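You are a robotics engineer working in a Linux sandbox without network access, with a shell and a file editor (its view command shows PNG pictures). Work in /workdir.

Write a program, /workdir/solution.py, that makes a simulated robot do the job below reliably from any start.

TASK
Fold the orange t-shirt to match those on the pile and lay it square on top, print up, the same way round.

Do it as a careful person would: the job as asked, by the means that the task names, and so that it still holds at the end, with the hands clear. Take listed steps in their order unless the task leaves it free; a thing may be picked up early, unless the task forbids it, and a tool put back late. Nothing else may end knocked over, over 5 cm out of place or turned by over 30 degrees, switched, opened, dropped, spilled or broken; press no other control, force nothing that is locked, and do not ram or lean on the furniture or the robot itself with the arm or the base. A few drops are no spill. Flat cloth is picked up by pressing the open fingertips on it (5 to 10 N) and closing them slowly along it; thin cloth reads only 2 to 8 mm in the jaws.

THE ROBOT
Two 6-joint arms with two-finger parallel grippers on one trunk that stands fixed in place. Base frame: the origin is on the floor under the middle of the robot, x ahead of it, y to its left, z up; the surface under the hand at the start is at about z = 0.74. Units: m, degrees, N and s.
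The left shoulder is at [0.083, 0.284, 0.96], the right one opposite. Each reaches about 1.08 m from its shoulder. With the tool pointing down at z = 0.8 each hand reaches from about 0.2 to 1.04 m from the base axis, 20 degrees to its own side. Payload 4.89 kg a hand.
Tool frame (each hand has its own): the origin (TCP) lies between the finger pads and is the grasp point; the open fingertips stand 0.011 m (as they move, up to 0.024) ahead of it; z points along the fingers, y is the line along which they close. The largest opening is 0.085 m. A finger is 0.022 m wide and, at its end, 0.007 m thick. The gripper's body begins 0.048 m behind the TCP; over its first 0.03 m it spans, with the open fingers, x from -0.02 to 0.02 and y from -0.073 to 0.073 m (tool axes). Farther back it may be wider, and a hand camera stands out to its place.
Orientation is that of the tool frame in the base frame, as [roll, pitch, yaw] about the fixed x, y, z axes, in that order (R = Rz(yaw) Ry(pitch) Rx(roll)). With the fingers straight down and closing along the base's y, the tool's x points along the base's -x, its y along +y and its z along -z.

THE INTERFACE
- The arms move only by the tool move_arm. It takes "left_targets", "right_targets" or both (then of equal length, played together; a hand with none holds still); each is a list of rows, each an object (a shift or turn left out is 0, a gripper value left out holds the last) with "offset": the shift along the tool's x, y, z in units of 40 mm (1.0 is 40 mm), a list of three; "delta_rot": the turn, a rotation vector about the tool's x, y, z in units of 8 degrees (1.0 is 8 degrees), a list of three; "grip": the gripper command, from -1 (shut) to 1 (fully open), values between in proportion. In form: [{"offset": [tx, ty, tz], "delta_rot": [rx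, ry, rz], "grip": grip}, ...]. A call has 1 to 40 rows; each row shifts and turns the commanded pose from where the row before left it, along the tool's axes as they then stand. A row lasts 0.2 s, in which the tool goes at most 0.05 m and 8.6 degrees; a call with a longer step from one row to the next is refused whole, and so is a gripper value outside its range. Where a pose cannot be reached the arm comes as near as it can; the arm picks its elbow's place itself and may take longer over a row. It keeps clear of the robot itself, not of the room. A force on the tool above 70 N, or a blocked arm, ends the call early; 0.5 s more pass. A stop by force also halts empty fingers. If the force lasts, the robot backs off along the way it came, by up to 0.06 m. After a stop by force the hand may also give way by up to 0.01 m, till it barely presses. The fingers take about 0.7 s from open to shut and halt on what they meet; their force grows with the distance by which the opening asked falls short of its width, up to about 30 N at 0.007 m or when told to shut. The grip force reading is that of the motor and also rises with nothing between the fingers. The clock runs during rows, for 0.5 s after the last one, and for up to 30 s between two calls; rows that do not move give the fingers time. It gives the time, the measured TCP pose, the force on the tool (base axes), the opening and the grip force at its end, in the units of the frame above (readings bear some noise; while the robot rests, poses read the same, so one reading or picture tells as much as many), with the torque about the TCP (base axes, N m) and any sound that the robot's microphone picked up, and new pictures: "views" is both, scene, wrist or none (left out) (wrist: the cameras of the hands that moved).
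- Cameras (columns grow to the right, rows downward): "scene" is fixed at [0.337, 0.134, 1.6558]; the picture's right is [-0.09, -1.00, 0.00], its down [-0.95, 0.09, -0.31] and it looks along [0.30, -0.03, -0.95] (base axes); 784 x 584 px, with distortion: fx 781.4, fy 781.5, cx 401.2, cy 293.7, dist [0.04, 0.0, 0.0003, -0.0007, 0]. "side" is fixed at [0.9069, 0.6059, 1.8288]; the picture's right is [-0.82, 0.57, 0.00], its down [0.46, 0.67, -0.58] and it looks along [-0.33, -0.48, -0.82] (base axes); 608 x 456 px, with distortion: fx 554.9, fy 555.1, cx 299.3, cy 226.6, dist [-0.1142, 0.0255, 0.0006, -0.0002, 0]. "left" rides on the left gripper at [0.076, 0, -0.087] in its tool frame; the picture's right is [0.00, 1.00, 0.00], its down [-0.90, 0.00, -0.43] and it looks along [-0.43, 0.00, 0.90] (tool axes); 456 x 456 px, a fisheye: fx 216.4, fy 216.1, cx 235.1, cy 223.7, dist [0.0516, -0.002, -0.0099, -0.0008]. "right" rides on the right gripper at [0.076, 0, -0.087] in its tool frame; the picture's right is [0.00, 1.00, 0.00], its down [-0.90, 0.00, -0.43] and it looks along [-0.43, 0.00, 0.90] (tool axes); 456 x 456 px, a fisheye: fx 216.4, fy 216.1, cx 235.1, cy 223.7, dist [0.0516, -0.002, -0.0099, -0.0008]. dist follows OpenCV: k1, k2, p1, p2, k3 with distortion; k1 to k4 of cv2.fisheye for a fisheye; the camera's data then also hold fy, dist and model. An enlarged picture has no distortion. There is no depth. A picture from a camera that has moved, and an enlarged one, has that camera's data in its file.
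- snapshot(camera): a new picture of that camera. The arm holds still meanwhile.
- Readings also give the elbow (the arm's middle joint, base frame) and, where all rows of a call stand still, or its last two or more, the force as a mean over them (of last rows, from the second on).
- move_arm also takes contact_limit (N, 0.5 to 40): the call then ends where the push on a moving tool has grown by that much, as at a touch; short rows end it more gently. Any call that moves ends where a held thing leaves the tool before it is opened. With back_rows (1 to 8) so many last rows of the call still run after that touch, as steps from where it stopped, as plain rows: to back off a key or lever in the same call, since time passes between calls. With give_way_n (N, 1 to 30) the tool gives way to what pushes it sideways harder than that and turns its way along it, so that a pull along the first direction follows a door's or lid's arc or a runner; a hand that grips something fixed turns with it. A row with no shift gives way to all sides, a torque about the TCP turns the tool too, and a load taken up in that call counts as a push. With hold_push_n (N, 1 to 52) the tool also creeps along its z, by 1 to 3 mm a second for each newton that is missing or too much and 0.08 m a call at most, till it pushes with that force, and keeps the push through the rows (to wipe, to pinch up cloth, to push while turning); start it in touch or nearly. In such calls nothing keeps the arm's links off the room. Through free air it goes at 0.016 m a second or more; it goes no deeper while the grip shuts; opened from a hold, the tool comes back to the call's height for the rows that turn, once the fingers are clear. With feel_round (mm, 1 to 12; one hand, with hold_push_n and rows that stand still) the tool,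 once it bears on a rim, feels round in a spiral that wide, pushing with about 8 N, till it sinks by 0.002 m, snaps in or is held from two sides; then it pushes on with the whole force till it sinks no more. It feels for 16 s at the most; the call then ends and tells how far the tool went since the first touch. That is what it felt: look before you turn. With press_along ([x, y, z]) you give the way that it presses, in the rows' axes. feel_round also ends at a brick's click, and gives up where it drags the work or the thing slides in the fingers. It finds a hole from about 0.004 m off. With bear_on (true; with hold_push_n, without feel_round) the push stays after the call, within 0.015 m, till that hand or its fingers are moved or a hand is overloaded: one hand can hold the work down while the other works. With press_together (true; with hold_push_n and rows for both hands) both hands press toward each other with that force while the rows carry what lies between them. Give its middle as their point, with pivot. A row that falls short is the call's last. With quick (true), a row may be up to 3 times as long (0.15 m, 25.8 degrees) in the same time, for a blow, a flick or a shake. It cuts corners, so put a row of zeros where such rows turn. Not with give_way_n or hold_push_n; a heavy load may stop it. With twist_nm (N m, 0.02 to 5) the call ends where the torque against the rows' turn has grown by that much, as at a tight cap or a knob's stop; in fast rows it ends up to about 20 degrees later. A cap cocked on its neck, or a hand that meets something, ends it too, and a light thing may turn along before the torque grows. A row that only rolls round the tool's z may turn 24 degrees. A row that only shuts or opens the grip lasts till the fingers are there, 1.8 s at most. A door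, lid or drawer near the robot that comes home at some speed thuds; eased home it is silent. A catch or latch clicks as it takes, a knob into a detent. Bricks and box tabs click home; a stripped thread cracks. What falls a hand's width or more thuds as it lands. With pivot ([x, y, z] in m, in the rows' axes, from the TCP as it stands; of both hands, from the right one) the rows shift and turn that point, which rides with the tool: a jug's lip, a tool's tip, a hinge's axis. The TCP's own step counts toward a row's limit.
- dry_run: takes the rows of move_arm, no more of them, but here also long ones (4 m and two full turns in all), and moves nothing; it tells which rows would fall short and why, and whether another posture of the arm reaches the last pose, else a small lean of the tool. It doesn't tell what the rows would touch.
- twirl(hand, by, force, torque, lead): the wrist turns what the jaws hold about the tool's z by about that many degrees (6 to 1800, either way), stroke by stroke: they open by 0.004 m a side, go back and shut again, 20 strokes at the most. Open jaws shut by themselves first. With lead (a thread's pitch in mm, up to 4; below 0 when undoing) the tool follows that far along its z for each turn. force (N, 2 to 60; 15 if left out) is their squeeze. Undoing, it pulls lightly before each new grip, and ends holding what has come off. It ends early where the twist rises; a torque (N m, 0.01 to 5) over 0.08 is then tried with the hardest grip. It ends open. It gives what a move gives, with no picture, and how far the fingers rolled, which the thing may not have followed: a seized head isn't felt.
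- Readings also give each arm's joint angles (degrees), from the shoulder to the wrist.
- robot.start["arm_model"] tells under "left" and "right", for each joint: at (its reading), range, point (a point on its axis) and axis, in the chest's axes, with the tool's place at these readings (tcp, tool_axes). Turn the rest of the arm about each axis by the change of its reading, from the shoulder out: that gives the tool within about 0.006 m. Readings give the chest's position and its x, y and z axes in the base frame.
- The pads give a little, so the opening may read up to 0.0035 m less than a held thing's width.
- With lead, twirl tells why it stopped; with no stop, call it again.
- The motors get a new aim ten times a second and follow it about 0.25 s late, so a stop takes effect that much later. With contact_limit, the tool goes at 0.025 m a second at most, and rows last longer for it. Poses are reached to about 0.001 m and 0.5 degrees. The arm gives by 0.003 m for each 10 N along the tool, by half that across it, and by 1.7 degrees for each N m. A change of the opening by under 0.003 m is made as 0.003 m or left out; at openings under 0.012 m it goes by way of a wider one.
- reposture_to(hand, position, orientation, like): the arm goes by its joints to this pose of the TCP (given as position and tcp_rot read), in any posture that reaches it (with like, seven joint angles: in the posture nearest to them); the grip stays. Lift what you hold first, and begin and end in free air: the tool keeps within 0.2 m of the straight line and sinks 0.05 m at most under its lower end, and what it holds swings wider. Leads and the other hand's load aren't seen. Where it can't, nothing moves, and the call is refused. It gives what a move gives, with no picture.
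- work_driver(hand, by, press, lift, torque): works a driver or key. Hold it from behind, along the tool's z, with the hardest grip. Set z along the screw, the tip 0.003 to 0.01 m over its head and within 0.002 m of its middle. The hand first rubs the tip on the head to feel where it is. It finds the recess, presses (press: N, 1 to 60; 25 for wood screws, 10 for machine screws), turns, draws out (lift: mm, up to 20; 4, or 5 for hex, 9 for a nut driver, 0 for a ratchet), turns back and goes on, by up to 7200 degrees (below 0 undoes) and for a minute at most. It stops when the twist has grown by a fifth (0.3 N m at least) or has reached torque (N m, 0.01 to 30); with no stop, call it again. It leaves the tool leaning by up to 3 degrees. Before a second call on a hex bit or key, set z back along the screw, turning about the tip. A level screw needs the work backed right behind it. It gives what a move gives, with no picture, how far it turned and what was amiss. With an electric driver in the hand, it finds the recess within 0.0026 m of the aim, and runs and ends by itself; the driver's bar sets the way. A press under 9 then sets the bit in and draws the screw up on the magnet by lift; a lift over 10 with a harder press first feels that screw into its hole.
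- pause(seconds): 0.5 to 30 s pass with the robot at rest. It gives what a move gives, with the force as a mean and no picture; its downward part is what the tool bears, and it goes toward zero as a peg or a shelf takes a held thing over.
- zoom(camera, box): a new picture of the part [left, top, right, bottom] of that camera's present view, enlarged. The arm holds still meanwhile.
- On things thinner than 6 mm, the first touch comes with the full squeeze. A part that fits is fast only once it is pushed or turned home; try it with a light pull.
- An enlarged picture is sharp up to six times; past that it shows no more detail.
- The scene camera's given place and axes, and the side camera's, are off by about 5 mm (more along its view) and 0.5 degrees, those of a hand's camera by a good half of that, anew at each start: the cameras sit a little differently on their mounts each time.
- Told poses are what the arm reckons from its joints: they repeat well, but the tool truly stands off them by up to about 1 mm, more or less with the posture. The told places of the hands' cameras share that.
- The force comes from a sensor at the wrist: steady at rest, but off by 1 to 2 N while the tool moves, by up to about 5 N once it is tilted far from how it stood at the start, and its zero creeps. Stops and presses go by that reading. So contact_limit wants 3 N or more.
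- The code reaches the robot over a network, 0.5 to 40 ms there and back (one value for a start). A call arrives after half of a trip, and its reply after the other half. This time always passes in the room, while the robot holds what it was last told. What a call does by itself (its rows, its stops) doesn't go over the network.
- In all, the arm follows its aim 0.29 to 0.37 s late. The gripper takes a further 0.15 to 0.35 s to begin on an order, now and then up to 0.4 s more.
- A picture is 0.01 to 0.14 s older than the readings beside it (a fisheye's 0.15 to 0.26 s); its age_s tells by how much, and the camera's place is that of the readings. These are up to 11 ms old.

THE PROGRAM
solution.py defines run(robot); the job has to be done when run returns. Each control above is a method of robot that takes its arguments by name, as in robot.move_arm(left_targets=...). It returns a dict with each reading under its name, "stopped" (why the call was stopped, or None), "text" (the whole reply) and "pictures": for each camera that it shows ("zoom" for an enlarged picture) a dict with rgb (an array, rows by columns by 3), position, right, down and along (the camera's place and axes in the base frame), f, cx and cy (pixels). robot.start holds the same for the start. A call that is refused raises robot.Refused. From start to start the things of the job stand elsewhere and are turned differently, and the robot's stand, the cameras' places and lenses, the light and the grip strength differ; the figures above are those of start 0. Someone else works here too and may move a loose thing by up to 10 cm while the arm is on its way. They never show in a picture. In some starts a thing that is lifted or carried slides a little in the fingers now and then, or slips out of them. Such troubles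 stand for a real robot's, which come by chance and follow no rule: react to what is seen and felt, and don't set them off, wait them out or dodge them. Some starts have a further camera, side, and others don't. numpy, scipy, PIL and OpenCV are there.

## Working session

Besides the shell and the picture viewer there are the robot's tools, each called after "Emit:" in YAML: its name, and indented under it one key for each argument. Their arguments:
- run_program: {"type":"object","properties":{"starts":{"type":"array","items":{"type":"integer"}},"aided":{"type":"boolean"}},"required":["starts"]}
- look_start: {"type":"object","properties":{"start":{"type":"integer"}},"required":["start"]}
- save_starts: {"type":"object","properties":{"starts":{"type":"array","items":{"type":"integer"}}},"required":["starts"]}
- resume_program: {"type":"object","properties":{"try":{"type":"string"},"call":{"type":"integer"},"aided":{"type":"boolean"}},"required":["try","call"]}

Start 0 reads:
time: 0.0
left_position: [0.5797, 0.3729, 1.0238]
left_tcp_rot: [180.0, -0.1, 179.9]
left_wrist_force: [0.0, 0.0, 0.0]
left_ft_torque: [0.0, 0.0, 0.0]
left_gripper_width: 0.0852
left_grasp_force: 0.0
left_joint angles: [-9.7, 4.1, 0.0, 103.4, 107.4, 90.0, -9.8]
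left_elbow: [0.0921, 0.4181, 1.384]
right_position: [0.5921, -0.1518, 1.0431]
right_tcp_rot: [180.0, 0.0, -179.9]
right_wrist_force: [0.0, 0.0, 0.0]
right_ft_torque: [0.0, 0.0, 0.0]
right_gripper_width: 0.0852
right_grasp_force: 0.1
right_joint angles: [13.7, 13.4, 0.0, 89.6, 103.0, 90.0, 13.7]
right_elbow: [0.154, -0.39, 1.3729]
chest position: [0.0001, -0.0001, 0.9602]
chest axes: [[1.0, -0.0002, 0.0], [0.0002, 1.0, 0.0], [0.0, 0.0, 1.0]]
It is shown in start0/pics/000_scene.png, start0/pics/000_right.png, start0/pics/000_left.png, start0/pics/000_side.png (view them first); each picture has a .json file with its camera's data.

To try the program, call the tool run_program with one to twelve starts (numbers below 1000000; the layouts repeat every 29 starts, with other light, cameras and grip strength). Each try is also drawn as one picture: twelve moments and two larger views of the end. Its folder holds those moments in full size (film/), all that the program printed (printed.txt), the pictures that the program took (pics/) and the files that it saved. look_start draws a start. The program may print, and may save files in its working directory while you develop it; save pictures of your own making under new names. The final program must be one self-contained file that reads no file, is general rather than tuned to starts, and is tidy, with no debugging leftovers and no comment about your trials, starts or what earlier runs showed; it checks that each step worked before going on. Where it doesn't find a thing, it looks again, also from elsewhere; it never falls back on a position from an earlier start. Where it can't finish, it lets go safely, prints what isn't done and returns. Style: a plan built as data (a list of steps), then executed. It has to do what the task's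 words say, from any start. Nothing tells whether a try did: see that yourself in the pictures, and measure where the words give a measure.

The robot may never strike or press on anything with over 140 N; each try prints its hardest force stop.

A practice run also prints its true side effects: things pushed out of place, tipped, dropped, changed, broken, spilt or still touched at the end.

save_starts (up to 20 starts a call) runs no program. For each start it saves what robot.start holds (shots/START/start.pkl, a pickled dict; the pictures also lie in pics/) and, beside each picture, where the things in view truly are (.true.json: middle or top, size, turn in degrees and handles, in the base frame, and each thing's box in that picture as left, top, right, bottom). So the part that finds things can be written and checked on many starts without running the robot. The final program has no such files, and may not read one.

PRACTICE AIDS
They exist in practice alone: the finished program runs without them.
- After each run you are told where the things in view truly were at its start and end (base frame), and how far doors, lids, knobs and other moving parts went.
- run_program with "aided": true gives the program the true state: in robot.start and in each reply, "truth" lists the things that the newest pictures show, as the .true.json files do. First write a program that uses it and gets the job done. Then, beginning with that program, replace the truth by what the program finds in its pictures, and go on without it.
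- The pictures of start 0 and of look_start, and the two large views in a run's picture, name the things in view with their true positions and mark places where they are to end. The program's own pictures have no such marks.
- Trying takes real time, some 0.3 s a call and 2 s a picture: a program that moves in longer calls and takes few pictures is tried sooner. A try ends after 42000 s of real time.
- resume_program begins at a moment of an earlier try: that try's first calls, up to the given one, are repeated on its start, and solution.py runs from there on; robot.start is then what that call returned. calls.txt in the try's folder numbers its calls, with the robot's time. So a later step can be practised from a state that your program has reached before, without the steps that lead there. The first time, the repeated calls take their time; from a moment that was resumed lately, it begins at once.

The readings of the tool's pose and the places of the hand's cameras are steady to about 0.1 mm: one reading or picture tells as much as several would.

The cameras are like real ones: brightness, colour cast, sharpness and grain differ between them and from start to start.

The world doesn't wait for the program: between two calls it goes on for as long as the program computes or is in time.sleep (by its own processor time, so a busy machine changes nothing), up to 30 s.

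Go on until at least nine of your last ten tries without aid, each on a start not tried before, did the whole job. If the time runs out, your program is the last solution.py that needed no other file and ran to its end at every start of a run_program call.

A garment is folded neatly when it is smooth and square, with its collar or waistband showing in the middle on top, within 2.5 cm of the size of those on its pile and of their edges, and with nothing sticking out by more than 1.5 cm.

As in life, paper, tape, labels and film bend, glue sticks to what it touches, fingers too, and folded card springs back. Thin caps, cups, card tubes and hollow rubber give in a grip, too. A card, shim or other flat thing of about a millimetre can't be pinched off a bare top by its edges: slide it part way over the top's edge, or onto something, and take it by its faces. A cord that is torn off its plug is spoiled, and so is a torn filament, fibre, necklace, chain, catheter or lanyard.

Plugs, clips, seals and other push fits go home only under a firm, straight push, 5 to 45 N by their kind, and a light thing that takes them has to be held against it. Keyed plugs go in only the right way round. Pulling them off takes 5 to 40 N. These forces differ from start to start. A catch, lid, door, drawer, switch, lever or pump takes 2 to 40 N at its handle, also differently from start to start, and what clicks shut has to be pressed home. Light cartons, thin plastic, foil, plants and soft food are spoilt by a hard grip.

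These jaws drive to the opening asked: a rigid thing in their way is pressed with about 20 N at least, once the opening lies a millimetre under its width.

```bash
cd /workdir; ls -laR . | head -50; cat start0/pics/*.json; nproc; free -g; python3 -V
```

```text
.:
total 16
drwxr-xr-x  4 agent agent 4096 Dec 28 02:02 .
drwxr-xr-x 22 root  root  4096 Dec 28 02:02 ..
drwxr-xr-x  2 agent agent 4096 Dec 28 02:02 pics
drwxr-xr-x  3 agent agent 4096 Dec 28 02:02 start0

./pics:
total 8
drwxr-xr-x 2 agent agent 4096 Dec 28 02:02 .
drwxr-xr-x 4 agent agent 4096 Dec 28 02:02 ..

./start0:
total 12
drwxr-xr-x 3 agent agent 4096 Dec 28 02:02 .
drwxr-xr-x 4 agent agent 4096 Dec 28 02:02 ..
drwxr-xr-x 2 agent agent 4096 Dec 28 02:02 pics

./start0/pics:
total 1416
drwxr-xr-x 2 agent agent   4096 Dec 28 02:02 .
drwxr-xr-x 3 agent agent   4096 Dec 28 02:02 ..
-rw-r--r-- 1 agent agent    273 Jan  1  1970 000_left.json
-rw-r--r-- 1 agent agent 250084 Jan  1  1970 000_left.png
-rw-r--r-- 1 agent agent    269 Jan  1  1970 000_right.json
-rw-r--r-- 1 agent agent 232303 Jan  1  1970 000_right.png
-rw-r--r-- 1 agent agent    269 Jan  1  1970 000_scene.json
-rw-r--r-- 1 agent agent 520201 Jan  1  1970 000_scene.png
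-rw-r--r-- 1 agent agent    277 Jan  1  1970 000_side.json
-rw-r--r-- 1 agent agent 412631 Jan  1  1970 000_side.png
{"position": [0.5037, 0.3734, 1.1108], "right": [0.0027, 1.0, 0.0006], "down": [0.9038, -0.0028, 0.4279], "along": [0.4279, -0.0007, -0.9038], "f": 216.4, "cx": 235.1, "cy": 223.7, "fy": 216.1, "dist": [0.0516, -0.002, -0.0099, -0.0008], "model": "fisheye", "age_s": 0.193}{"position": [0.516, -0.1516, 1.13], "right": [-0.0011, 1.0, 0.0005], "down": [0.9031, 0.0007, 0.4294], "along": [0.4294, 0.001, -0.9031], "f": 216.4, "cx": 235.1, "cy": 223.7, "fy": 216.1, "dist": [0.0516, -0.002, -0.0099, -0.0008], "model": "fisheye", "age_s": 0.212}{"position": [0.337, 0.134, 1.6558], "right": [-0.0938, -0.9956, 0.0], "down": [-0.948, 0.0894, -0.3055], "along": [0.3042, -0.0287, -0.9522], "f": 781.4, "cx": 401.2, "cy": 293.7, "fy": 781.5, "dist": [0.04, 0.0, 0.0003, -0.0007, 0], "model": "radial", "age_s": 0.098}{"position": [0.9069, 0.6059, 1.8288], "right": [-0.8225, 0.5688, 0.0], "down": [0.4638, 0.6707, -0.5789], "along": [-0.3293, -0.4761, -0.8154], "f": 554.9, "cx": 299.3, "cy": 226.6, "fy": 555.1, "dist": [-0.1142, 0.0255, 0.0006, -0.0002, 0], "model": "radial", "age_s": 0.085}2
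               total        used        free      shared  buff/cache   available
Mem:               3           0           3           0           0           3
Swap:              0           0           0
Python 3.13.15
```

View /workdir/start0/pics/000_scene.png

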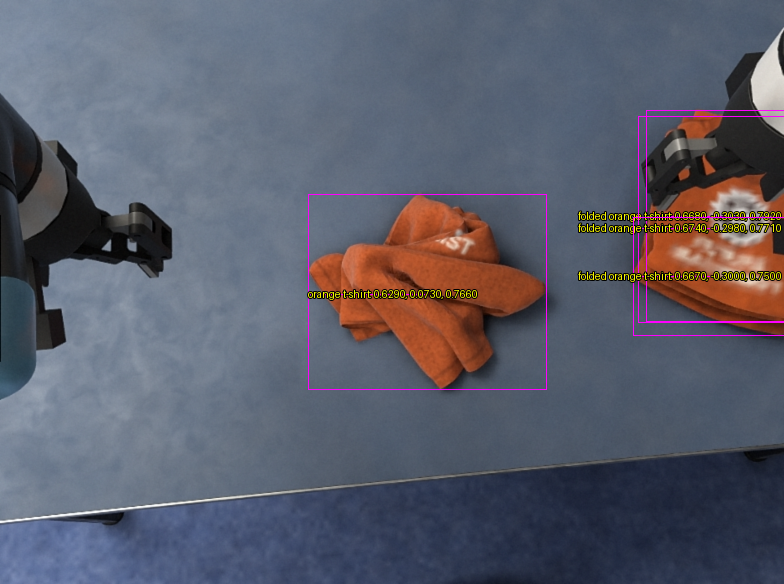

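View /workdir/start0/pics/000_side.png

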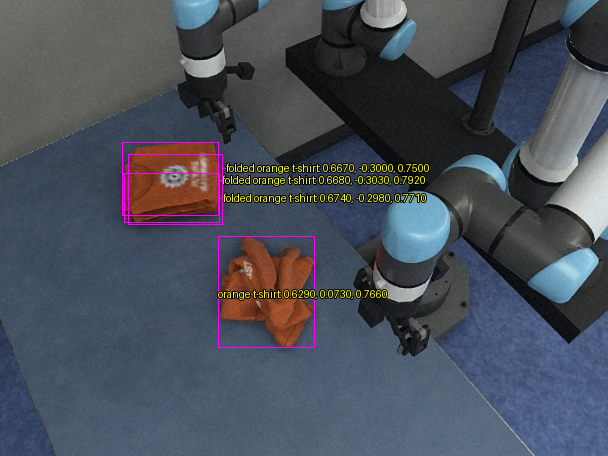

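View /workdir/start0/pics/000_left.png

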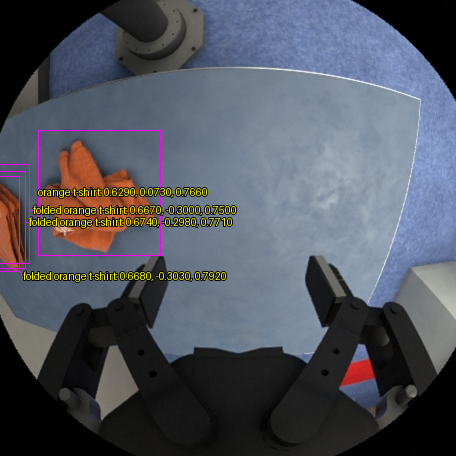

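View /workdir/start0/pics/000_right.png

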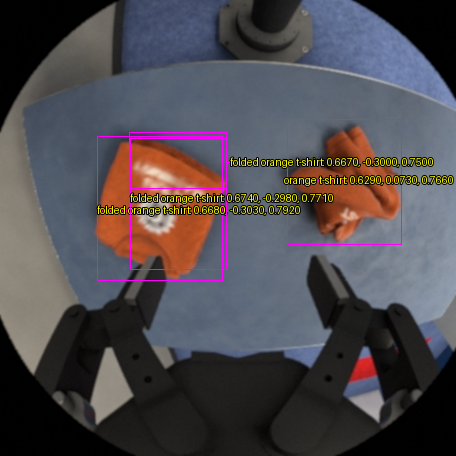

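Emit:
save_starts:
  starts: [0,1,2,3,4,5,6,7,8,9,10,11,12,13,14,15,16,17,18,19]

```text
shots/0: start.pkl, pics/000_scene.true.json, pics/000_right.true.json, pics/000_left.true.json, pics/000_side.true.json
shots/1: start.pkl, pics/000_scene.true.json, pics/000_right.true.json, pics/000_left.true.json, pics/000_side.true.json
shots/2: start.pkl, pics/000_scene.true.json, pics/000_right.true.json, pics/000_left.true.json, pics/000_side.true.json
shots/3: start.pkl, pics/000_scene.true.json, pics/000_right.true.json, pics/000_left.true.json, pics/000_side.true.json
shots/4: start.pkl, pics/000_scene.true.json, pics/000_right.true.json, pics/000_left.true.json, pics/000_side.true.json
shots/5: start.pkl, pics/000_scene.true.json, pics/000_right.true.json, pics/000_left.true.json, pics/000_side.true.json
shots/6: start.pkl, pics/000_scene.true.json, pics/000_right.true.json, pics/000_left.true.json, pics/000_side.true.json
shots/7: start.pkl, pics/000_scene.true.json, pics/000_right.true.json, pics/000_left.true.json, pics/000_side.true.json
shots/8: start.pkl, pics/000_scene.true.json, pics/000_right.true.json, pics/000_left.true.json, pics/000_side.true.json
shots/9: start.pkl, pics/000_scene.true.json, pics/000_right.true.json, pics/000_left.true.json, pics/000_side.true.json
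shots/10: start.pkl, pics/000_scene.true.json, pics/000_right.true.json, pics/000_left.true.json, pics/000_side.true.json
shots/11: start.pkl, pics/000_scene.true.json, pics/000_right.true.json, pics/000_left.true.json, pics/000_side.true.json
shots/12: start.pkl, pics/000_scene.true.json, pics/000_right.true.json, pics/000_left.true.json, pics/000_side.true.json
shots/13: start.pkl, pics/000_scene.true.json, pics/000_right.true.json, pics/000_left.true.json, pics/000_side.true.json
shots/14: start.pkl, pics/000_scene.true.json, pics/000_right.true.json, pics/000_left.true.json, pics/000_side.true.json
shots/15: start.pkl, pics/000_scene.true.json, pics/000_right.true.json, pics/000_left.true.json, pics/000_side.true.json
shots/16: start.pkl, pics/000_scene.true.json, pics/000_right.true.json, pics/000_left.true.json, pics/000_side.true.json
shots/17: start.pkl, pics/000_scene.true.json, pics/000_right.true.json, pics/000_left.true.json, pics/000_side.true.json
shots/18: start.pkl, pics/000_scene.true.json, pics/000_right.true.json, pics/000_left.true.json, pics/000_side.true.json
shots/19: start.pkl, pics/000_scene.true.json, pics/000_right.true.json, pics/000_left.true.json, pics/000_side.true.json
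```

```bash
cd /workdir; pip list 2>/dev/null; which gcc g++ cc clang; df -h . ; lscpu | head -30
```

```text
Filesystem      Size  Used Avail Use% Mounted on
/dev/vda        252G  1.5G   80G   2% /which: no gcc in (/usr/local/sbin:/usr/local/bin:/usr/sbin:/usr/bin:/sbin:/bin)
which: no g++ in (/usr/local/sbin:/usr/local/bin:/usr/sbin:/usr/bin:/sbin:/bin)
which: no cc in (/usr/local/sbin:/usr/local/bin:/usr/sbin:/usr/bin:/sbin:/bin)
which: no clang in (/usr/local/sbin:/usr/local/bin:/usr/sbin:/usr/bin:/sbin:/bin)
bash: lscpu: command not found
```

Emit:
save_starts:
  starts: [20,21,22,23,24,25,26,27,28]

```text
shots/20: start.pkl, pics/000_scene.true.json, pics/000_right.true.json, pics/000_left.true.json, pics/000_side.true.json
shots/21: start.pkl, pics/000_scene.true.json, pics/000_right.true.json, pics/000_left.true.json, pics/000_side.true.json
shots/22: start.pkl, pics/000_scene.true.json, pics/000_right.true.json, pics/000_left.true.json, pics/000_side.true.json
shots/23: start.pkl, pics/000_scene.true.json, pics/000_right.true.json, pics/000_left.true.json, pics/000_side.true.json
shots/24: start.pkl, pics/000_scene.true.json, pics/000_right.true.json, pics/000_left.true.json, pics/000_side.true.json
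shots/25: start.pkl, pics/000_scene.true.json, pics/000_right.true.json, pics/000_left.true.json, pics/000_side.true.json
shots/26: start.pkl, pics/000_scene.true.json, pics/000_right.true.json, pics/000_left.true.json, pics/000_side.true.json
shots/27: start.pkl, pics/000_scene.true.json, pics/000_right.true.json, pics/000_left.true.json, pics/000_side.true.json
shots/28: start.pkl, pics/000_scene.true.json, pics/000_right.true.json, pics/000_left.true.json, pics/000_side.true.json
```

```bash
cd /workdir; mkdir -p dev view; cat > dev/mont.py <<'E'
import pickle, numpy as np, cv2, json, sys
def mont(ims, cols, w):
    ims=[cv2.resize(i,(w,int(w*ims[0].shape[0]/ims[0].shape[1])),interpolation=cv2.INTER_AREA) for i in ims]
    while len(ims)%cols: ims.append(ims[0]*0)
    return np.vstack([np.hstack(ims[i:i+cols]) for i in range(0,len(ims),cols)])
if __name__=='__main__':
  for name,rng in (('a',range(0,12)),('b',range(12,24)),('c',range(24,29))):
    ims=[]
    for s in rng:
        d=pickle.load(open(f'shots/{s}/start.pkl','rb'))
        im=d['pictures']['scene']['rgb'][...,::-1].copy()
        cv2.putText(im,str(s),(10,40),0,1.4,(255,255,255),2)
        ims.append(im)
        th={}
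        for c in d['pictures']:
            for t in json.load(open(f'shots/{s}/pics/000_{c}.true.json'))['things']:
                th[(t['name'],tuple(t['centre']))]=t
        print(s,list(d['pictures']),d['pictures']['scene']['position'],d['pictures']['scene']['along'],d['pictures']['scene']['f'],d['pictures']['scene']['rgb'].shape,d['chest position'] if 'chest position' in d else d['text'].split('chest position')[1][:28])
        for k,t in th.items(): print('    ',t['name'],t['centre'],t.get('size'),t.get('yaw'),t.get('lies_open'),t.get('foot_top_z'))
    cv2.imwrite(f'view/starts_{name}.jpg',mont(ims,4,450))
E
python3 dev/mont.py; python3 -c "import mujoco; print(mujoco.__version__)"
```

```text
0 ['scene', 'right', 'left', 'side'] [0.337  0.134  1.6558] [ 0.3042 -0.0287 -0.9522] 781.4 (584, 784, 3) [0.0001, -0.0001, 0.9602]
     orange t-shirt [0.629, 0.073, 0.766] None None 0.21 None
     folded orange t-shirt [0.668, -0.303, 0.792] [0.215, 0.244, 0.021] -117.0 None [0.781, 0.802]
     folded orange t-shirt [0.674, -0.298, 0.771] [0.215, 0.244, 0.021] -116.0 None [0.759, 0.783]
     folded orange t-shirt [0.667, -0.3, 0.75] [0.215, 0.244, 0.021] -118.0 None [0.738, 0.762]
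1 ['scene', 'right', 'left', 'side'] [ 0.5452 -0.0053  1.7161] [ 0.1285  0.1633 -0.9782] 781.4 (584, 784, 3) [0.0003, -0.0, 0.9602]
     orange t-shirt [0.744, 0.036, 0.766] None None 0.2 None
     folded orange t-shirt [0.693, 0.375, 0.792] [0.215, 0.244, 0.021] 119.0 None [0.781, 0.802]
     folded orange t-shirt [0.692, 0.369, 0.771] [0.215, 0.244, 0.021] 120.0 None [0.759, 0.783]
     folded orange t-shirt [0.693, 0.377, 0.75] [0.215, 0.244, 0.021] 118.0 None [0.738, 0.762]
2 ['scene', 'right', 'left', 'side'] [ 0.7512 -0.086   1.6159] [-0.1986  0.1512 -0.9683] 781.4 (584, 784, 3) [-0.0001, 0.0001, 0.9602]
     orange t-shirt [0.691, -0.075, 0.766] None None 0.2 None
     folded orange t-shirt [0.795, -0.507, 0.792] [0.215, 0.244, 0.021] -95.0 None [0.781, 0.802]
     folded orange t-shirt [0.799, -0.505, 0.771] [0.215, 0.244, 0.021] -94.0 None [0.759, 0.783]
     folded orange t-shirt [0.793, -0.513, 0.75] [0.215, 0.244, 0.021] -97.0 None [0.738, 0.762]
3 ['scene', 'right', 'left', 'side'] [0.7392 0.1089 1.6143] [-0.2427 -0.0608 -0.9682] 781.4 (584, 784, 3) [-0.0002, 0.0001, 0.9602]
     orange t-shirt [0.732, 0.102, 0.766] None None 0.2 None
     folded orange t-shirt [0.652, -0.329, 0.792] [0.215, 0.244, 0.021] -102.0 None [0.781, 0.802]
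     folded orange t-shirt [0.656, -0.333, 0.771] [0.215, 0.244, 0.021] -100.0 None [0.759, 0.783]
     folded orange t-shirt [0.65, -0.337, 0.75] [0.215, 0.244, 0.021] -103.0 None [0.738, 0.762]
4 ['scene', 'right', 'left', 'side'] [ 0.3247 -0.2329  1.684 ] [ 0.2571  0.4046 -0.8776] 781.4 (584, 784, 3) [-0.0001, -0.0001, 0.9601]
     orange t-shirt [0.617, 0.024, 0.766] None None 0.2 None
     folded orange t-shirt [0.536, -0.309, 0.792] [0.215, 0.244, 0.021] -78.0 None [0.781, 0.802]
     folded orange t-shirt [0.542, -0.297, 0.771] [0.215, 0.244, 0.021] -77.0 None [0.759, 0.783]
     folded orange t-shirt [0.538, -0.305, 0.75] [0.215, 0.244, 0.021] -79.0 None [0.738, 0.762]
5 ['scene', 'right', 'left', 'side'] [ 0.2419 -0.0441  1.6257] [ 0.409   0.0968 -0.9074] 781.4 (584, 784, 3) [0.0, -0.0001, 0.9601]
     orange t-shirt [0.58, -0.025, 0.766] None None 0.2 None
     folded orange t-shirt [0.619, -0.285, 0.792] [0.215, 0.244, 0.021] -74.0 None [0.781, 0.802]
     folded orange t-shirt [0.624, -0.274, 0.771] [0.215, 0.244, 0.021] -73.0 None [0.759, 0.783]
     folded orange t-shirt [0.62, -0.28, 0.75] [0.215, 0.244, 0.021] -75.0 None [0.738, 0.762]
6 ['scene', 'right', 'left', 'side'] [ 0.6595 -0.1025  1.6633] [-0.1492 -0.1714 -0.9738] 781.4 (584, 784, 3) [-0.0002, 0.0001, 0.9601]
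     orange t-shirt [0.735, -0.163, 0.766] None None 0.21 None
     folded orange t-shirt [0.69, 0.235, 0.792] [0.215, 0.244, 0.021] 64.0 None [0.781, 0.802]
     folded orange t-shirt [0.685, 0.23, 0.771] [0.215, 0.244, 0.021] 65.0 None [0.759, 0.783]
     folded orange t-shirt [0.692, 0.232, 0.75] [0.215, 0.244, 0.021] 62.0 None [0.738, 0.762]
7 ['scene', 'right', 'left', 'side'] [ 0.6764 -0.0432  1.6852] [-0.0203  0.267  -0.9635] 781.4 (584, 784, 3) [-0.0001, 0.0001, 0.9599]
     orange t-shirt [0.776, 0.001, 0.766] None None 0.2 None
     folded orange t-shirt [0.778, -0.434, 0.792] [0.215, 0.244, 0.021] -117.0 None [0.781, 0.802]
     folded orange t-shirt [0.784, -0.429, 0.771] [0.215, 0.244, 0.021] -115.0 None [0.759, 0.783]
     folded orange t-shirt [0.776, -0.431, 0.75] [0.215, 0.244, 0.021] -118.0 None [0.738, 0.762]
8 ['scene', 'right', 'left', 'side'] [0.3666 0.0023 1.7156] [ 0.2988  0.0029 -0.9543] 728.4 (584, 784, 3) [0.0001, -0.0001, 0.96]
     orange t-shirt [0.7, -0.035, 0.766] None None 0.21 None
     folded orange t-shirt [0.741, -0.305, 0.792] [0.215, 0.244, 0.021] -111.0 None [0.781, 0.802]
     folded orange t-shirt [0.747, -0.304, 0.771] [0.215, 0.244, 0.021] -109.0 None [0.759, 0.783]
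     folded orange t-shirt [0.74, -0.306, 0.75] [0.215, 0.244, 0.021] -112.0 None [0.738, 0.762]
9 ['scene', 'right', 'left', 'side'] [0.3152 0.0979 1.6818] [ 0.2593 -0.0284 -0.9654] 781.4 (584, 784, 3) [-0.0, 0.0001, 0.96]
     orange t-shirt [0.636, 0.003, 0.766] None None 0.2 None
     folded orange t-shirt [0.687, -0.28, 0.792] [0.215, 0.244, 0.021] -65.0 None [0.781, 0.802]
     folded orange t-shirt [0.69, -0.274, 0.771] [0.215, 0.244, 0.021] -64.0 None [0.759, 0.783]
     folded orange t-shirt [0.688, -0.282, 0.75] [0.215, 0.244, 0.021] -67.0 None [0.738, 0.762]
10 ['scene', 'right', 'left', 'side'] [ 0.8767 -0.0037  1.6091] [-0.3719 -0.0148 -0.9282] 781.4 (584, 784, 3) [0.0001, 0.0001, 0.9599]
     orange t-shirt [0.749, 0.018, 0.766] None None 0.2 None
     folded orange t-shirt [0.78, -0.391, 0.792] [0.215, 0.244, 0.021] -81.0 None [0.781, 0.802]
     folded orange t-shirt [0.786, -0.38, 0.771] [0.215, 0.244, 0.021] -80.0 None [0.759, 0.783]
     folded orange t-shirt [0.782, -0.387, 0.75] [0.215, 0.244, 0.021] -83.0 None [0.738, 0.762]
11 ['scene', 'right', 'left', 'side'] [ 0.5714 -0.0195  1.6254] [ 0.0113  0.303  -0.9529] 781.4 (584, 784, 3) [0.0, 0.0, 0.9598]
     orange t-shirt [0.756, 0.066, 0.766] None None 0.2 None
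     folded orange t-shirt [0.758, -0.233, 0.792] [0.215, 0.244, 0.021] -89.0 None [0.781, 0.802]
     folded orange t-shirt [0.766, -0.226, 0.771] [0.215, 0.244, 0.021] -88.0 None [0.759, 0.783]
     folded orange t-shirt [0.757, -0.234, 0.75] [0.215, 0.244, 0.021] -91.0 None [0.738, 0.762]
12 ['scene', 'right', 'left', 'side'] [ 0.2228 -0.0897  1.7035] [ 0.3686  0.072  -0.9268] 770.7 (584, 784, 3) [0.0, -0.0, 0.96]
     orange t-shirt [0.555, 0.023, 0.766] None None 0.2 None
     folded orange t-shirt [0.605, -0.363, 0.792] [0.215, 0.244, 0.021] -59.0 None [0.781, 0.802]
     folded orange t-shirt [0.606, -0.357, 0.771] [0.215, 0.244, 0.021] -58.0 None [0.759, 0.783]
     folded orange t-shirt [0.605, -0.365, 0.75] [0.215, 0.244, 0.021] -60.0 None [0.738, 0.762]
13 ['scene', 'right', 'left', 'side'] [0.5996 0.0603 1.7414] [-0.0362 -0.2623 -0.9643] 781.4 (584, 784, 3) [0.0, 0.0, 0.96]
     orange t-shirt [0.755, -0.04, 0.766] None None 0.2 None
     folded orange t-shirt [0.657, 0.411, 0.792] [0.215, 0.244, 0.021] 86.0 None [0.781, 0.802]
     folded orange t-shirt [0.653, 0.408, 0.771] [0.215, 0.244, 0.021] 87.0 None [0.759, 0.783]
     folded orange t-shirt [0.659, 0.416, 0.75] [0.215, 0.244, 0.021] 85.0 None [0.738, 0.762]
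14 ['scene', 'right', 'left', 'side'] [ 0.8895 -0.0886  1.6298] [-0.3693  0.033  -0.9287] 781.4 (584, 784, 3) [-0.0, -0.0001, 0.9601]
     orange t-shirt [0.765, -0.073, 0.766] None None 0.2 None
     folded orange t-shirt [0.775, -0.397, 0.792] [0.215, 0.244, 0.021] -74.0 None [0.781, 0.802]
     folded orange t-shirt [0.78, -0.387, 0.771] [0.215, 0.244, 0.021] -72.0 None [0.759, 0.783]
     folded orange t-shirt [0.777, -0.392, 0.75] [0.215, 0.244, 0.021] -75.0 None [0.738, 0.762]
15 ['scene', 'right', 'left', 'side'] [0.8557 0.0477 1.6164] [-0.3427 -0.0375 -0.9387] 781.4 (584, 784, 3) [0.0, 0.0, 0.9599]
     orange t-shirt [0.747, 0.092, 0.766] None None 0.2 None
     folded orange t-shirt [0.739, -0.34, 0.792] [0.215, 0.244, 0.021] -104.0 None [0.781, 0.802]
     folded orange t-shirt [0.744, -0.344, 0.771] [0.215, 0.244, 0.021] -103.0 None [0.759, 0.783]
     folded orange t-shirt [0.737, -0.346, 0.75] [0.215, 0.244, 0.021] -106.0 None [0.738, 0.762]
16 ['scene', 'right', 'left', 'side'] [0.2422 0.1336 1.597 ] [ 0.3958 -0.0477 -0.9171] 781.4 (584, 784, 3) [-0.0, -0.0, 0.9601]
     orange t-shirt [0.531, 0.047, 0.766] None None 0.21 None
     folded orange t-shirt [0.602, -0.209, 0.792] [0.215, 0.244, 0.021] -100.0 None [0.781, 0.802]
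     folded orange t-shirt [0.607, -0.212, 0.771] [0.215, 0.244, 0.021] -99.0 None [0.759, 0.783]
     folded orange t-shirt [0.601, -0.218, 0.75] [0.215, 0.244, 0.021] -102.0 None [0.738, 0.762]
17 ['scene', 'right', 'left', 'side'] [ 0.4267 -0.0435  1.6963] [ 0.0996  0.0283 -0.9946] 676.2 (584, 784, 3) [-0.0, -0.0, 0.9599]
     orange t-shirt [0.568, -0.011, 0.766] None None 0.2 None
     folded orange t-shirt [0.511, -0.285, 0.792] [0.215, 0.244, 0.021] -77.0 None [0.781, 0.802]
     folded orange t-shirt [0.517, -0.274, 0.771] [0.215, 0.244, 0.021] -76.0 None [0.759, 0.783]
     folded orange t-shirt [0.513, -0.281, 0.75] [0.215, 0.244, 0.021] -79.0 None [0.738, 0.762]
18 ['scene', 'right', 'left', 'side'] [0.6223 0.0662 1.7502] [-0.0562 -0.2575 -0.9646] 781.4 (584, 784, 3) [-0.0, -0.0001, 0.9599]
     orange t-shirt [0.652, -0.032, 0.766] None None 0.2 None
     folded orange t-shirt [0.657, -0.391, 0.792] [0.215, 0.244, 0.021] -111.0 None [0.781, 0.802]
     folded orange t-shirt [0.662, -0.39, 0.771] [0.215, 0.244, 0.021] -110.0 None [0.759, 0.783]
     folded orange t-shirt [0.655, -0.391, 0.75] [0.215, 0.244, 0.021] -113.0 None [0.738, 0.762]
19 ['scene', 'right', 'left', 'side'] [ 0.34   -0.1022  1.6044] [ 0.4066  0.0362 -0.9129] 781.4 (584, 784, 3) [-0.0001, -0.0, 0.9602]
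     orange t-shirt [0.724, -0.078, 0.766] None None 0.21 None
     folded orange t-shirt [0.684, 0.288, 0.792] [0.215, 0.244, 0.021] 83.0 None [0.781, 0.802]
     folded orange t-shirt [0.679, 0.288, 0.771] [0.215, 0.244, 0.021] 84.0 None [0.759, 0.783]
     folded orange t-shirt [0.685, 0.295, 0.75] [0.215, 0.244, 0.021] 82.0 None [0.738, 0.762]
20 ['scene', 'right', 'left', 'side'] [0.3176 0.1349 1.664 ] [ 0.2709 -0.0347 -0.962 ] 781.4 (584, 784, 3) [-0.0, 0.0001, 0.96]
     orange t-shirt [0.532, 0.077, 0.766] None None 0.21 None
     folded orange t-shirt [0.626, -0.259, 0.792] [0.215, 0.244, 0.021] -69.0 None [0.781, 0.802]
     folded orange t-shirt [0.629, -0.253, 0.771] [0.215, 0.244, 0.021] -68.0 None [0.759, 0.783]
     folded orange t-shirt [0.627, -0.258, 0.75] [0.215, 0.244, 0.021] -70.0 None [0.738, 0.762]
21 ['scene', 'right', 'left', 'side'] [0.8988 0.1503 1.6107] [-0.4039 -0.1727 -0.8984] 781.4 (584, 784, 3) [-0.0001, 0.0001, 0.96]
     orange t-shirt [0.779, -0.101, 0.766] None None 0.21 None
     folded orange t-shirt [0.7, 0.32, 0.792] [0.215, 0.244, 0.021] 105.0 None [0.781, 0.802]
     folded orange t-shirt [0.695, 0.309, 0.771] [0.215, 0.244, 0.021] 106.0 None [0.759, 0.783]
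     folded orange t-shirt [0.698, 0.316, 0.75] [0.215, 0.244, 0.021] 103.0 None [0.738, 0.762]
22 ['scene', 'right', 'left', 'side'] [ 0.8304 -0.0745  1.6636] [-0.3487  0.0982 -0.9321] 781.4 (584, 784, 3) [0.0001, -0.0001, 0.96]
     orange t-shirt [0.744, -0.046, 0.766] None None 0.21 None
     folded orange t-shirt [0.72, 0.418, 0.792] [0.215, 0.244, 0.021] 113.0 None [0.781, 0.802]
     folded orange t-shirt [0.717, 0.412, 0.771] [0.215, 0.244, 0.021] 114.0 None [0.759, 0.783]
23 ['scene', 'right', 'left', 'side'] [ 0.7663 -0.1197  1.6306] [-0.3034  0.093  -0.9483] 781.4 (584, 784, 3) [0.0002, -0.0001, 0.9601]
     orange t-shirt [0.719, 0.055, 0.766] None None 0.21 None
     folded orange t-shirt [0.737, 0.377, 0.792] [0.215, 0.244, 0.021] 78.0 None [0.781, 0.802]
     folded orange t-shirt [0.732, 0.381, 0.771] [0.215, 0.244, 0.021] 79.0 None [0.759, 0.783]
     folded orange t-shirt [0.738, 0.385, 0.75] [0.215, 0.244, 0.021] 77.0 None [0.738, 0.762]
24 ['scene', 'right', 'left', 'side'] [0.3641 0.1229 1.7101] [ 0.284  -0.1117 -0.9523] 770.4 (584, 784, 3) [0.0001, -0.0, 0.9598]
     orange t-shirt [0.631, 0.002, 0.766] None None 0.21 None
     folded orange t-shirt [0.591, -0.357, 0.792] [0.215, 0.244, 0.021] -76.0 None [0.781, 0.802]
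     folded orange t-shirt [0.596, -0.346, 0.771] [0.215, 0.244, 0.021] -75.0 None [0.759, 0.783]
     folded orange t-shirt [0.593, -0.353, 0.75] [0.215, 0.244, 0.021] -78.0 None [0.738, 0.762]
25 ['scene', 'right', 'left', 'side'] [0.8553 0.0328 1.5654] [-0.3754  0.0205 -0.9266] 781.4 (584, 784, 3) [-0.0001, 0.0001, 0.9599]
     orange t-shirt [0.738, 0.009, 0.766] None None 0.2 None
     folded orange t-shirt [0.761, -0.403, 0.792] [0.215, 0.244, 0.021] -99.0 None [0.781, 0.802]
     folded orange t-shirt [0.766, -0.405, 0.771] [0.215, 0.244, 0.021] -98.0 None [0.759, 0.783]
     folded orange t-shirt [0.76, -0.412, 0.75] [0.215, 0.244, 0.021] -101.0 None [0.738, 0.762]
26 ['scene', 'right', 'left', 'side'] [0.2188 0.0922 1.6303] [ 0.3447 -0.0341 -0.9381] 781.4 (584, 784, 3) [0.0001, 0.0001, 0.9599]
     orange t-shirt [0.556, 0.1, 0.766] None None 0.2 None
     folded orange t-shirt [0.593, -0.257, 0.792] [0.215, 0.244, 0.021] -64.0 None [0.781, 0.802]
     folded orange t-shirt [0.596, -0.251, 0.771] [0.215, 0.244, 0.021] -63.0 None [0.759, 0.783]
     folded orange t-shirt [0.594, -0.259, 0.75] [0.215, 0.244, 0.021] -66.0 None [0.738, 0.762]
27 ['scene', 'right', 'left', 'side'] [0.2661 0.0324 1.6972] [ 0.2383 -0.1209 -0.9636] 605.5 (584, 784, 3) [0.0, 0.0, 0.9601]
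     orange t-shirt [0.392, -0.023, 0.766] None None 0.2 None
     folded orange t-shirt [0.406, -0.336, 0.792] [0.215, 0.244, 0.021] -99.0 None [0.781, 0.802]
     folded orange t-shirt [0.411, -0.339, 0.771] [0.215, 0.244, 0.021] -98.0 None [0.759, 0.783]
     folded orange t-shirt [0.404, -0.346, 0.75] [0.215, 0.244, 0.021] -101.0 None [0.738, 0.762]
28 ['scene', 'right', 'left', 'side'] [0.8312 0.0231 1.9617] [-0.2955  0.0302 -0.9549] 781.4 (584, 784, 3) [-0.0, 0.0, 0.9599]
     orange t-shirt [0.662, 0.147, 0.766] None None 0.2 None
     folded orange t-shirt [0.653, -0.3, 0.792] [0.215, 0.244, 0.021] -83.0 None [0.781, 0.802]
     folded orange t-shirt [0.66, -0.289, 0.771] [0.215, 0.244, 0.021] -82.0 None [0.759, 0.783]
     folded orange t-shirt [0.655, -0.297, 0.75] [0.215, 0.244, 0.021] -85.0 None [0.738, 0.762]
3.10.0
```

View /workdir/view/starts_a.jpg

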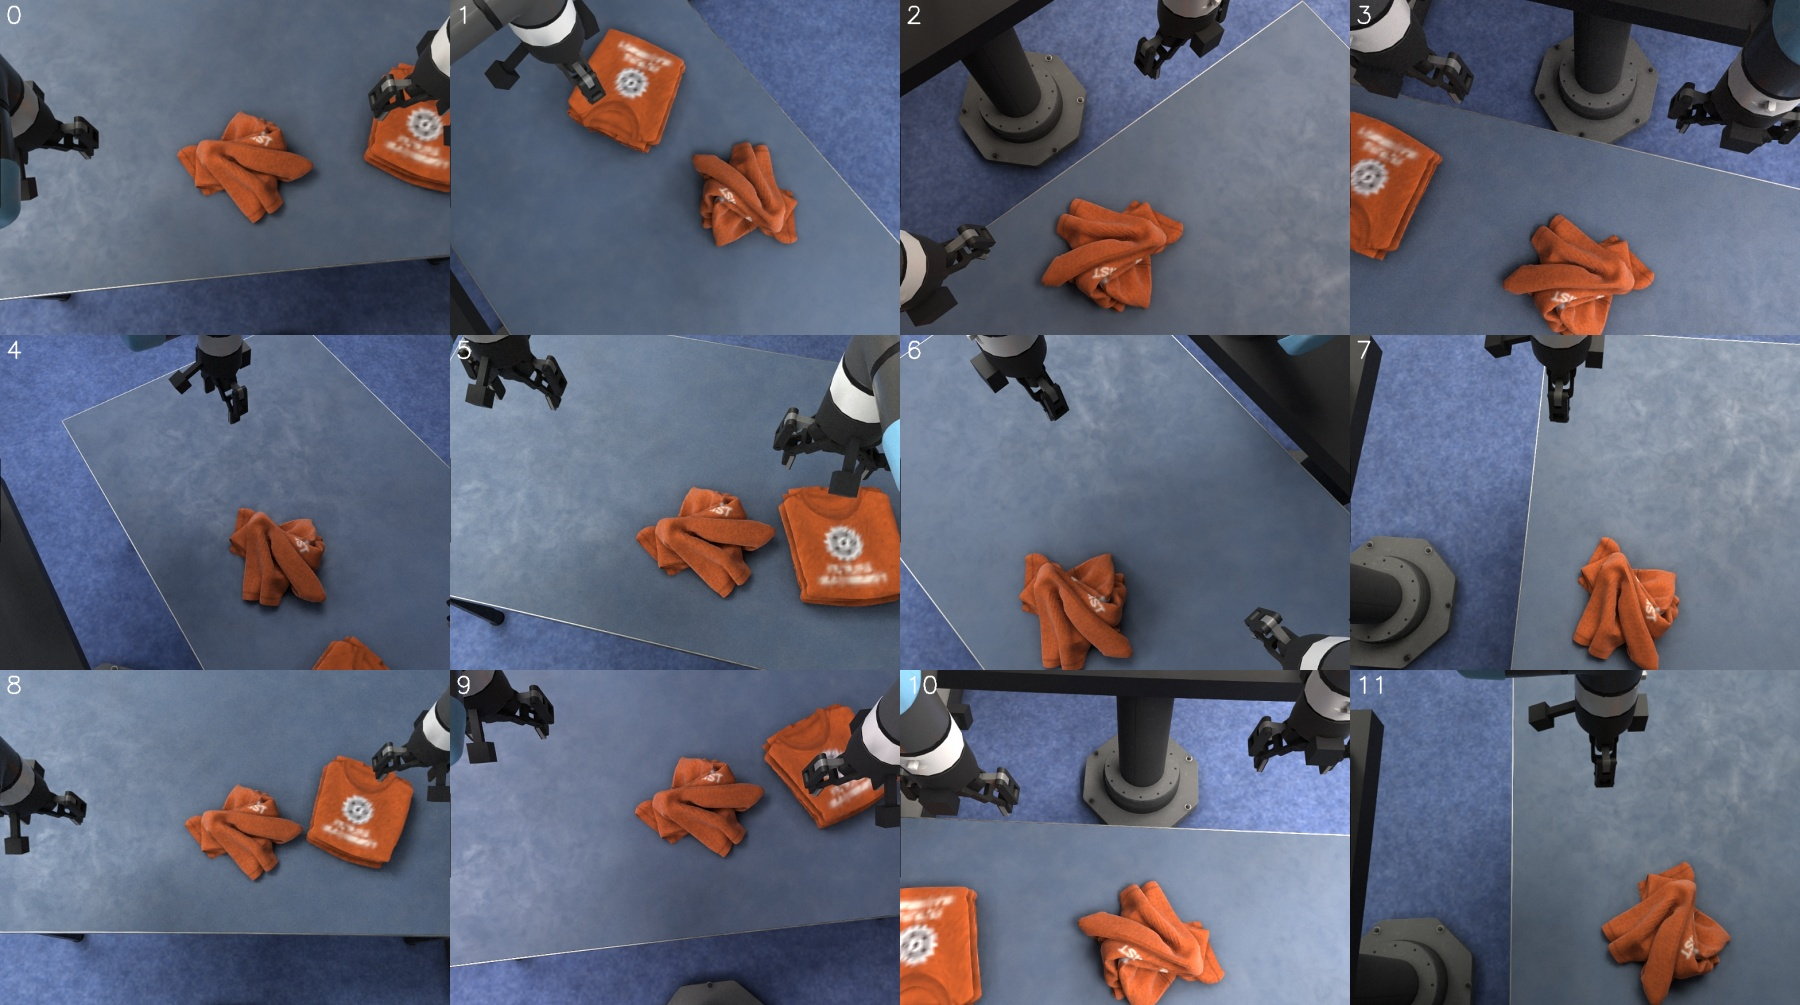

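View /workdir/view/starts_b.jpg

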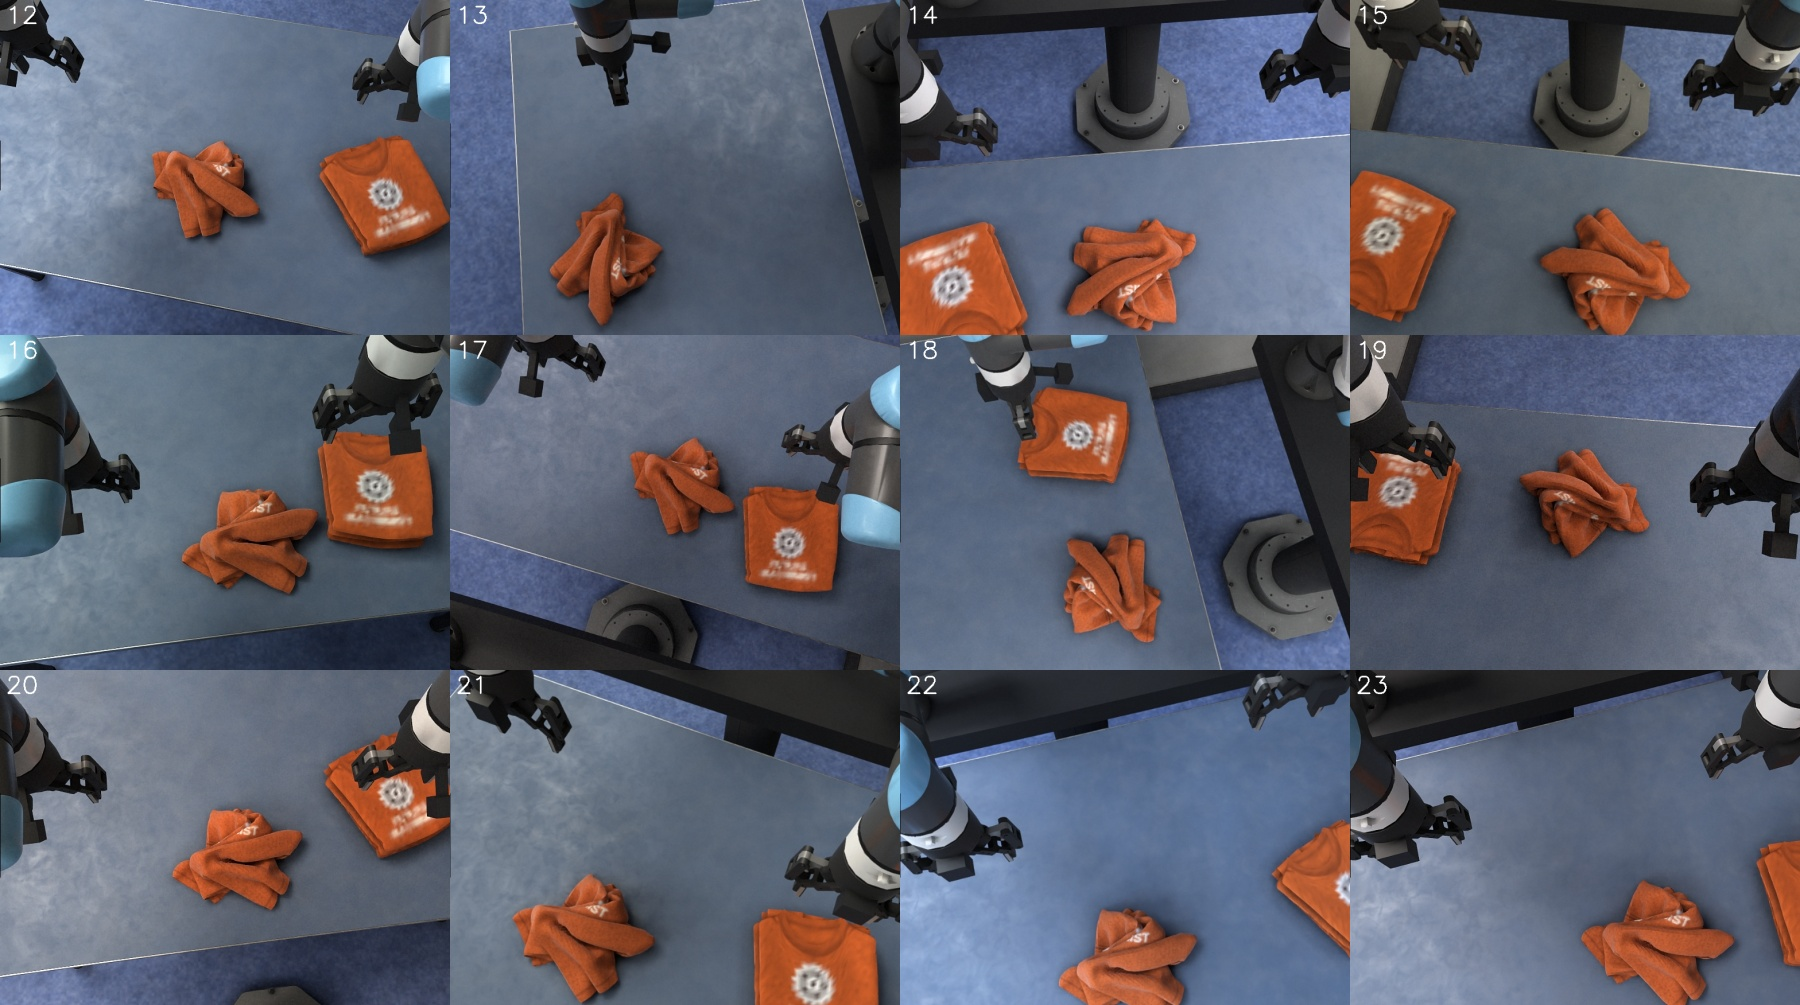

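View /workdir/view/starts_c.jpg

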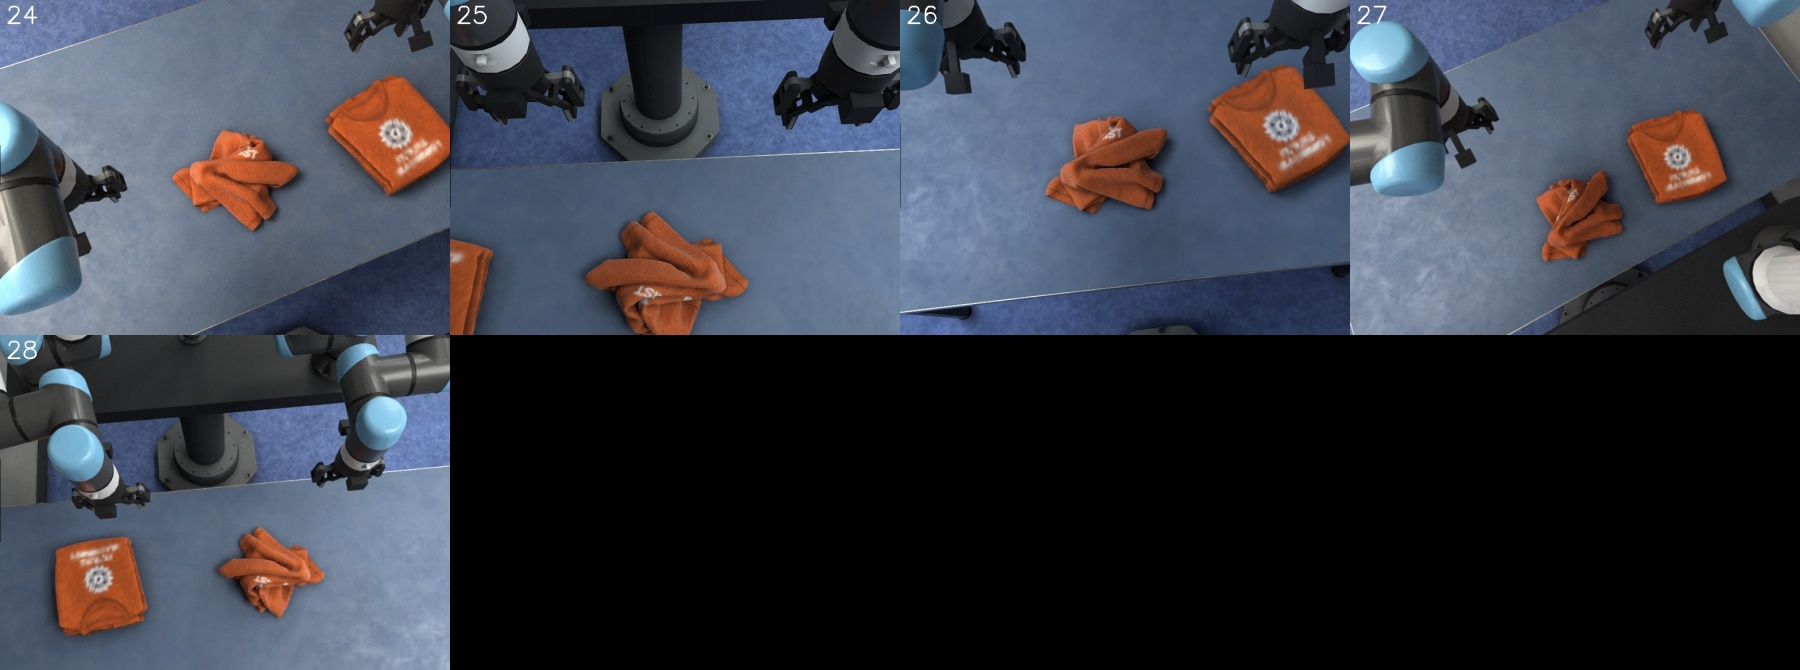

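```bash
cd /workdir; cat > dev/lib0.py <<'E'
import numpy as np, cv2, pickle, time, json
from scipy.spatial.transform import Rotation as Rot, Slerp
HANDS=('left','right')
def down(yaw=0.0, pitch=0.0, roll=0.0):
    return Rot.from_euler('z',yaw,degrees=True)*Rot.from_euler('y',pitch,degrees=True)*Rot.from_euler('x',roll,degrees=True)*Rot.from_matrix(np.diag([-1.,1,-1]))
class Bot:
    def __init__(s,robot):
        s.r=robot; s.last=robot.start; s.n=0; s.t0=time.time()
        s.grip={h:1.0 if s.last[h+'_gripper_width']>0.02 else -1.0 for h in HANDS}
    def pos(s,h): return np.array(s.last[h+'_position'],float)
    def rot(s,h): return Rot.from_euler('xyz',s.last[h+'_tcp_rot'],degrees=True)
    def log(s,tag=''):
        l=s.last
        print(f"[{time.time()-s.t0:6.1f}] t={l['time']:.1f} {tag} stop={l['stopped']}")
        for h in HANDS: print('    ',h,l[h+'_position'],l[h+'_tcp_rot'],'F',l[h+'_wrist_force'],'w',l[h+'_gripper_width'],l[h+'_grasp_force'])
        if l.get('truth'):
            for t in (l['truth']['things'] if isinstance(l['truth'],dict) else l['truth']):
                if isinstance(t,dict) and t.get('name')=='orange t-shirt': print('     truth',t)
    def rows(s,h,ps,rs,gs):
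        p=s.pos(h); r=s.rot(h); out=[]
        for q,t,g in zip(ps,rs,gs):
            row={'offset':(r.inv().apply(q-p)/0.04).tolist(),'delta_rot':(np.degrees((r.inv()*t).as_rotvec())/8).tolist()}
            if g is not None: row['grip']=float(g)
            out.append(row); p,r=q,t
        return out
    def go(s,step=0.04,turn=8.0,hold=0,tag='',**kw):
        tg={h:kw.pop(h) for h in HANDS if h in kw}
        n=1; T={}
        for h,t in tg.items():
            p=s.pos(h) if t[0] is None else np.array(t[0],float); r=s.rot(h) if len(t)<2 or t[1] is None else t[1]; g=t[2] if len(t)>2 else None
            T[h]=(p,r,g)
            n=max(n,int(np.ceil(np.linalg.norm(p-s.pos(h))/step)),int(np.ceil(np.degrees((s.rot(h).inv()*r).magnitude())/turn)))
        n=min(n,40-hold)
        a={}
        for h,(p,r,g) in T.items():
            u=np.r_[np.arange(1,n+1)/n,np.ones(hold)]
            rv=(s.rot(h).inv()*r).as_rotvec()
            a[h+'_targets']=s.rows(h,[s.pos(h)+(p-s.pos(h))*x for x in u],[s.rot(h)*Rot.from_rotvec(rv*x) for x in u],[g]*len(u))
        s.last=s.r.move_arm(**a,**kw); s.log(tag); return s.last
    def raw(s,tag='',**kw):
        s.last=s.r.move_arm(**kw); s.log(tag); return s.last
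    def snap(s,cam,name):
        d=s.r.snapshot(camera=cam); s.save(d,name); return d
    def zoom(s,cam,box,name):
        d=s.r.zoom(camera=cam,box=box); s.save(d,name); return d
    def save(s,d,name):
        pickle.dump(d,open(f'{name}.pkl','wb'))
E
cat > dev/e1.py <<'E'
def run(robot):
    b=Bot(robot)
    print(robot.start.get('truth'))
    d=b.zoom('scene',[290,170,570,410],'z1'); print(d.keys(), d['text'], {k:v for k,v in d['pictures']['zoom'].items() if k!='rgb'}, d['pictures']['zoom']['rgb'].shape)
    b.go(right=([0.60,-0.30,1.10],down(0,-25)),left=([0.63,0.1,0.95],down(0)),views='both')
    print(b.last['text'])
    b.zoom('right',[120,120,340,340],'z2')
    b.zoom('left',[120,120,340,340],'z3')
    b.go(right=([0.45,-0.5,1.10],down(0)),left=([0.63,0.1,0.85],down(0)))
    b.go(left=([0.63,0.1,0.77],down(0)),contact_limit=5,views='both')
    b.go(left=(None,None,-1),hold=3,views='both')
    b.go(left=([0.63,0.1,1.1],down(0)),views='both')
    b.go(left=([0.63,0.1,1.4],down(0)),views='both')
    b.go(right=([0.55,-0.35,1.10],down(90,-70)),views='both')
E
cat dev/lib0.py dev/e1.py > solution.py
```

```text
(no output)
```

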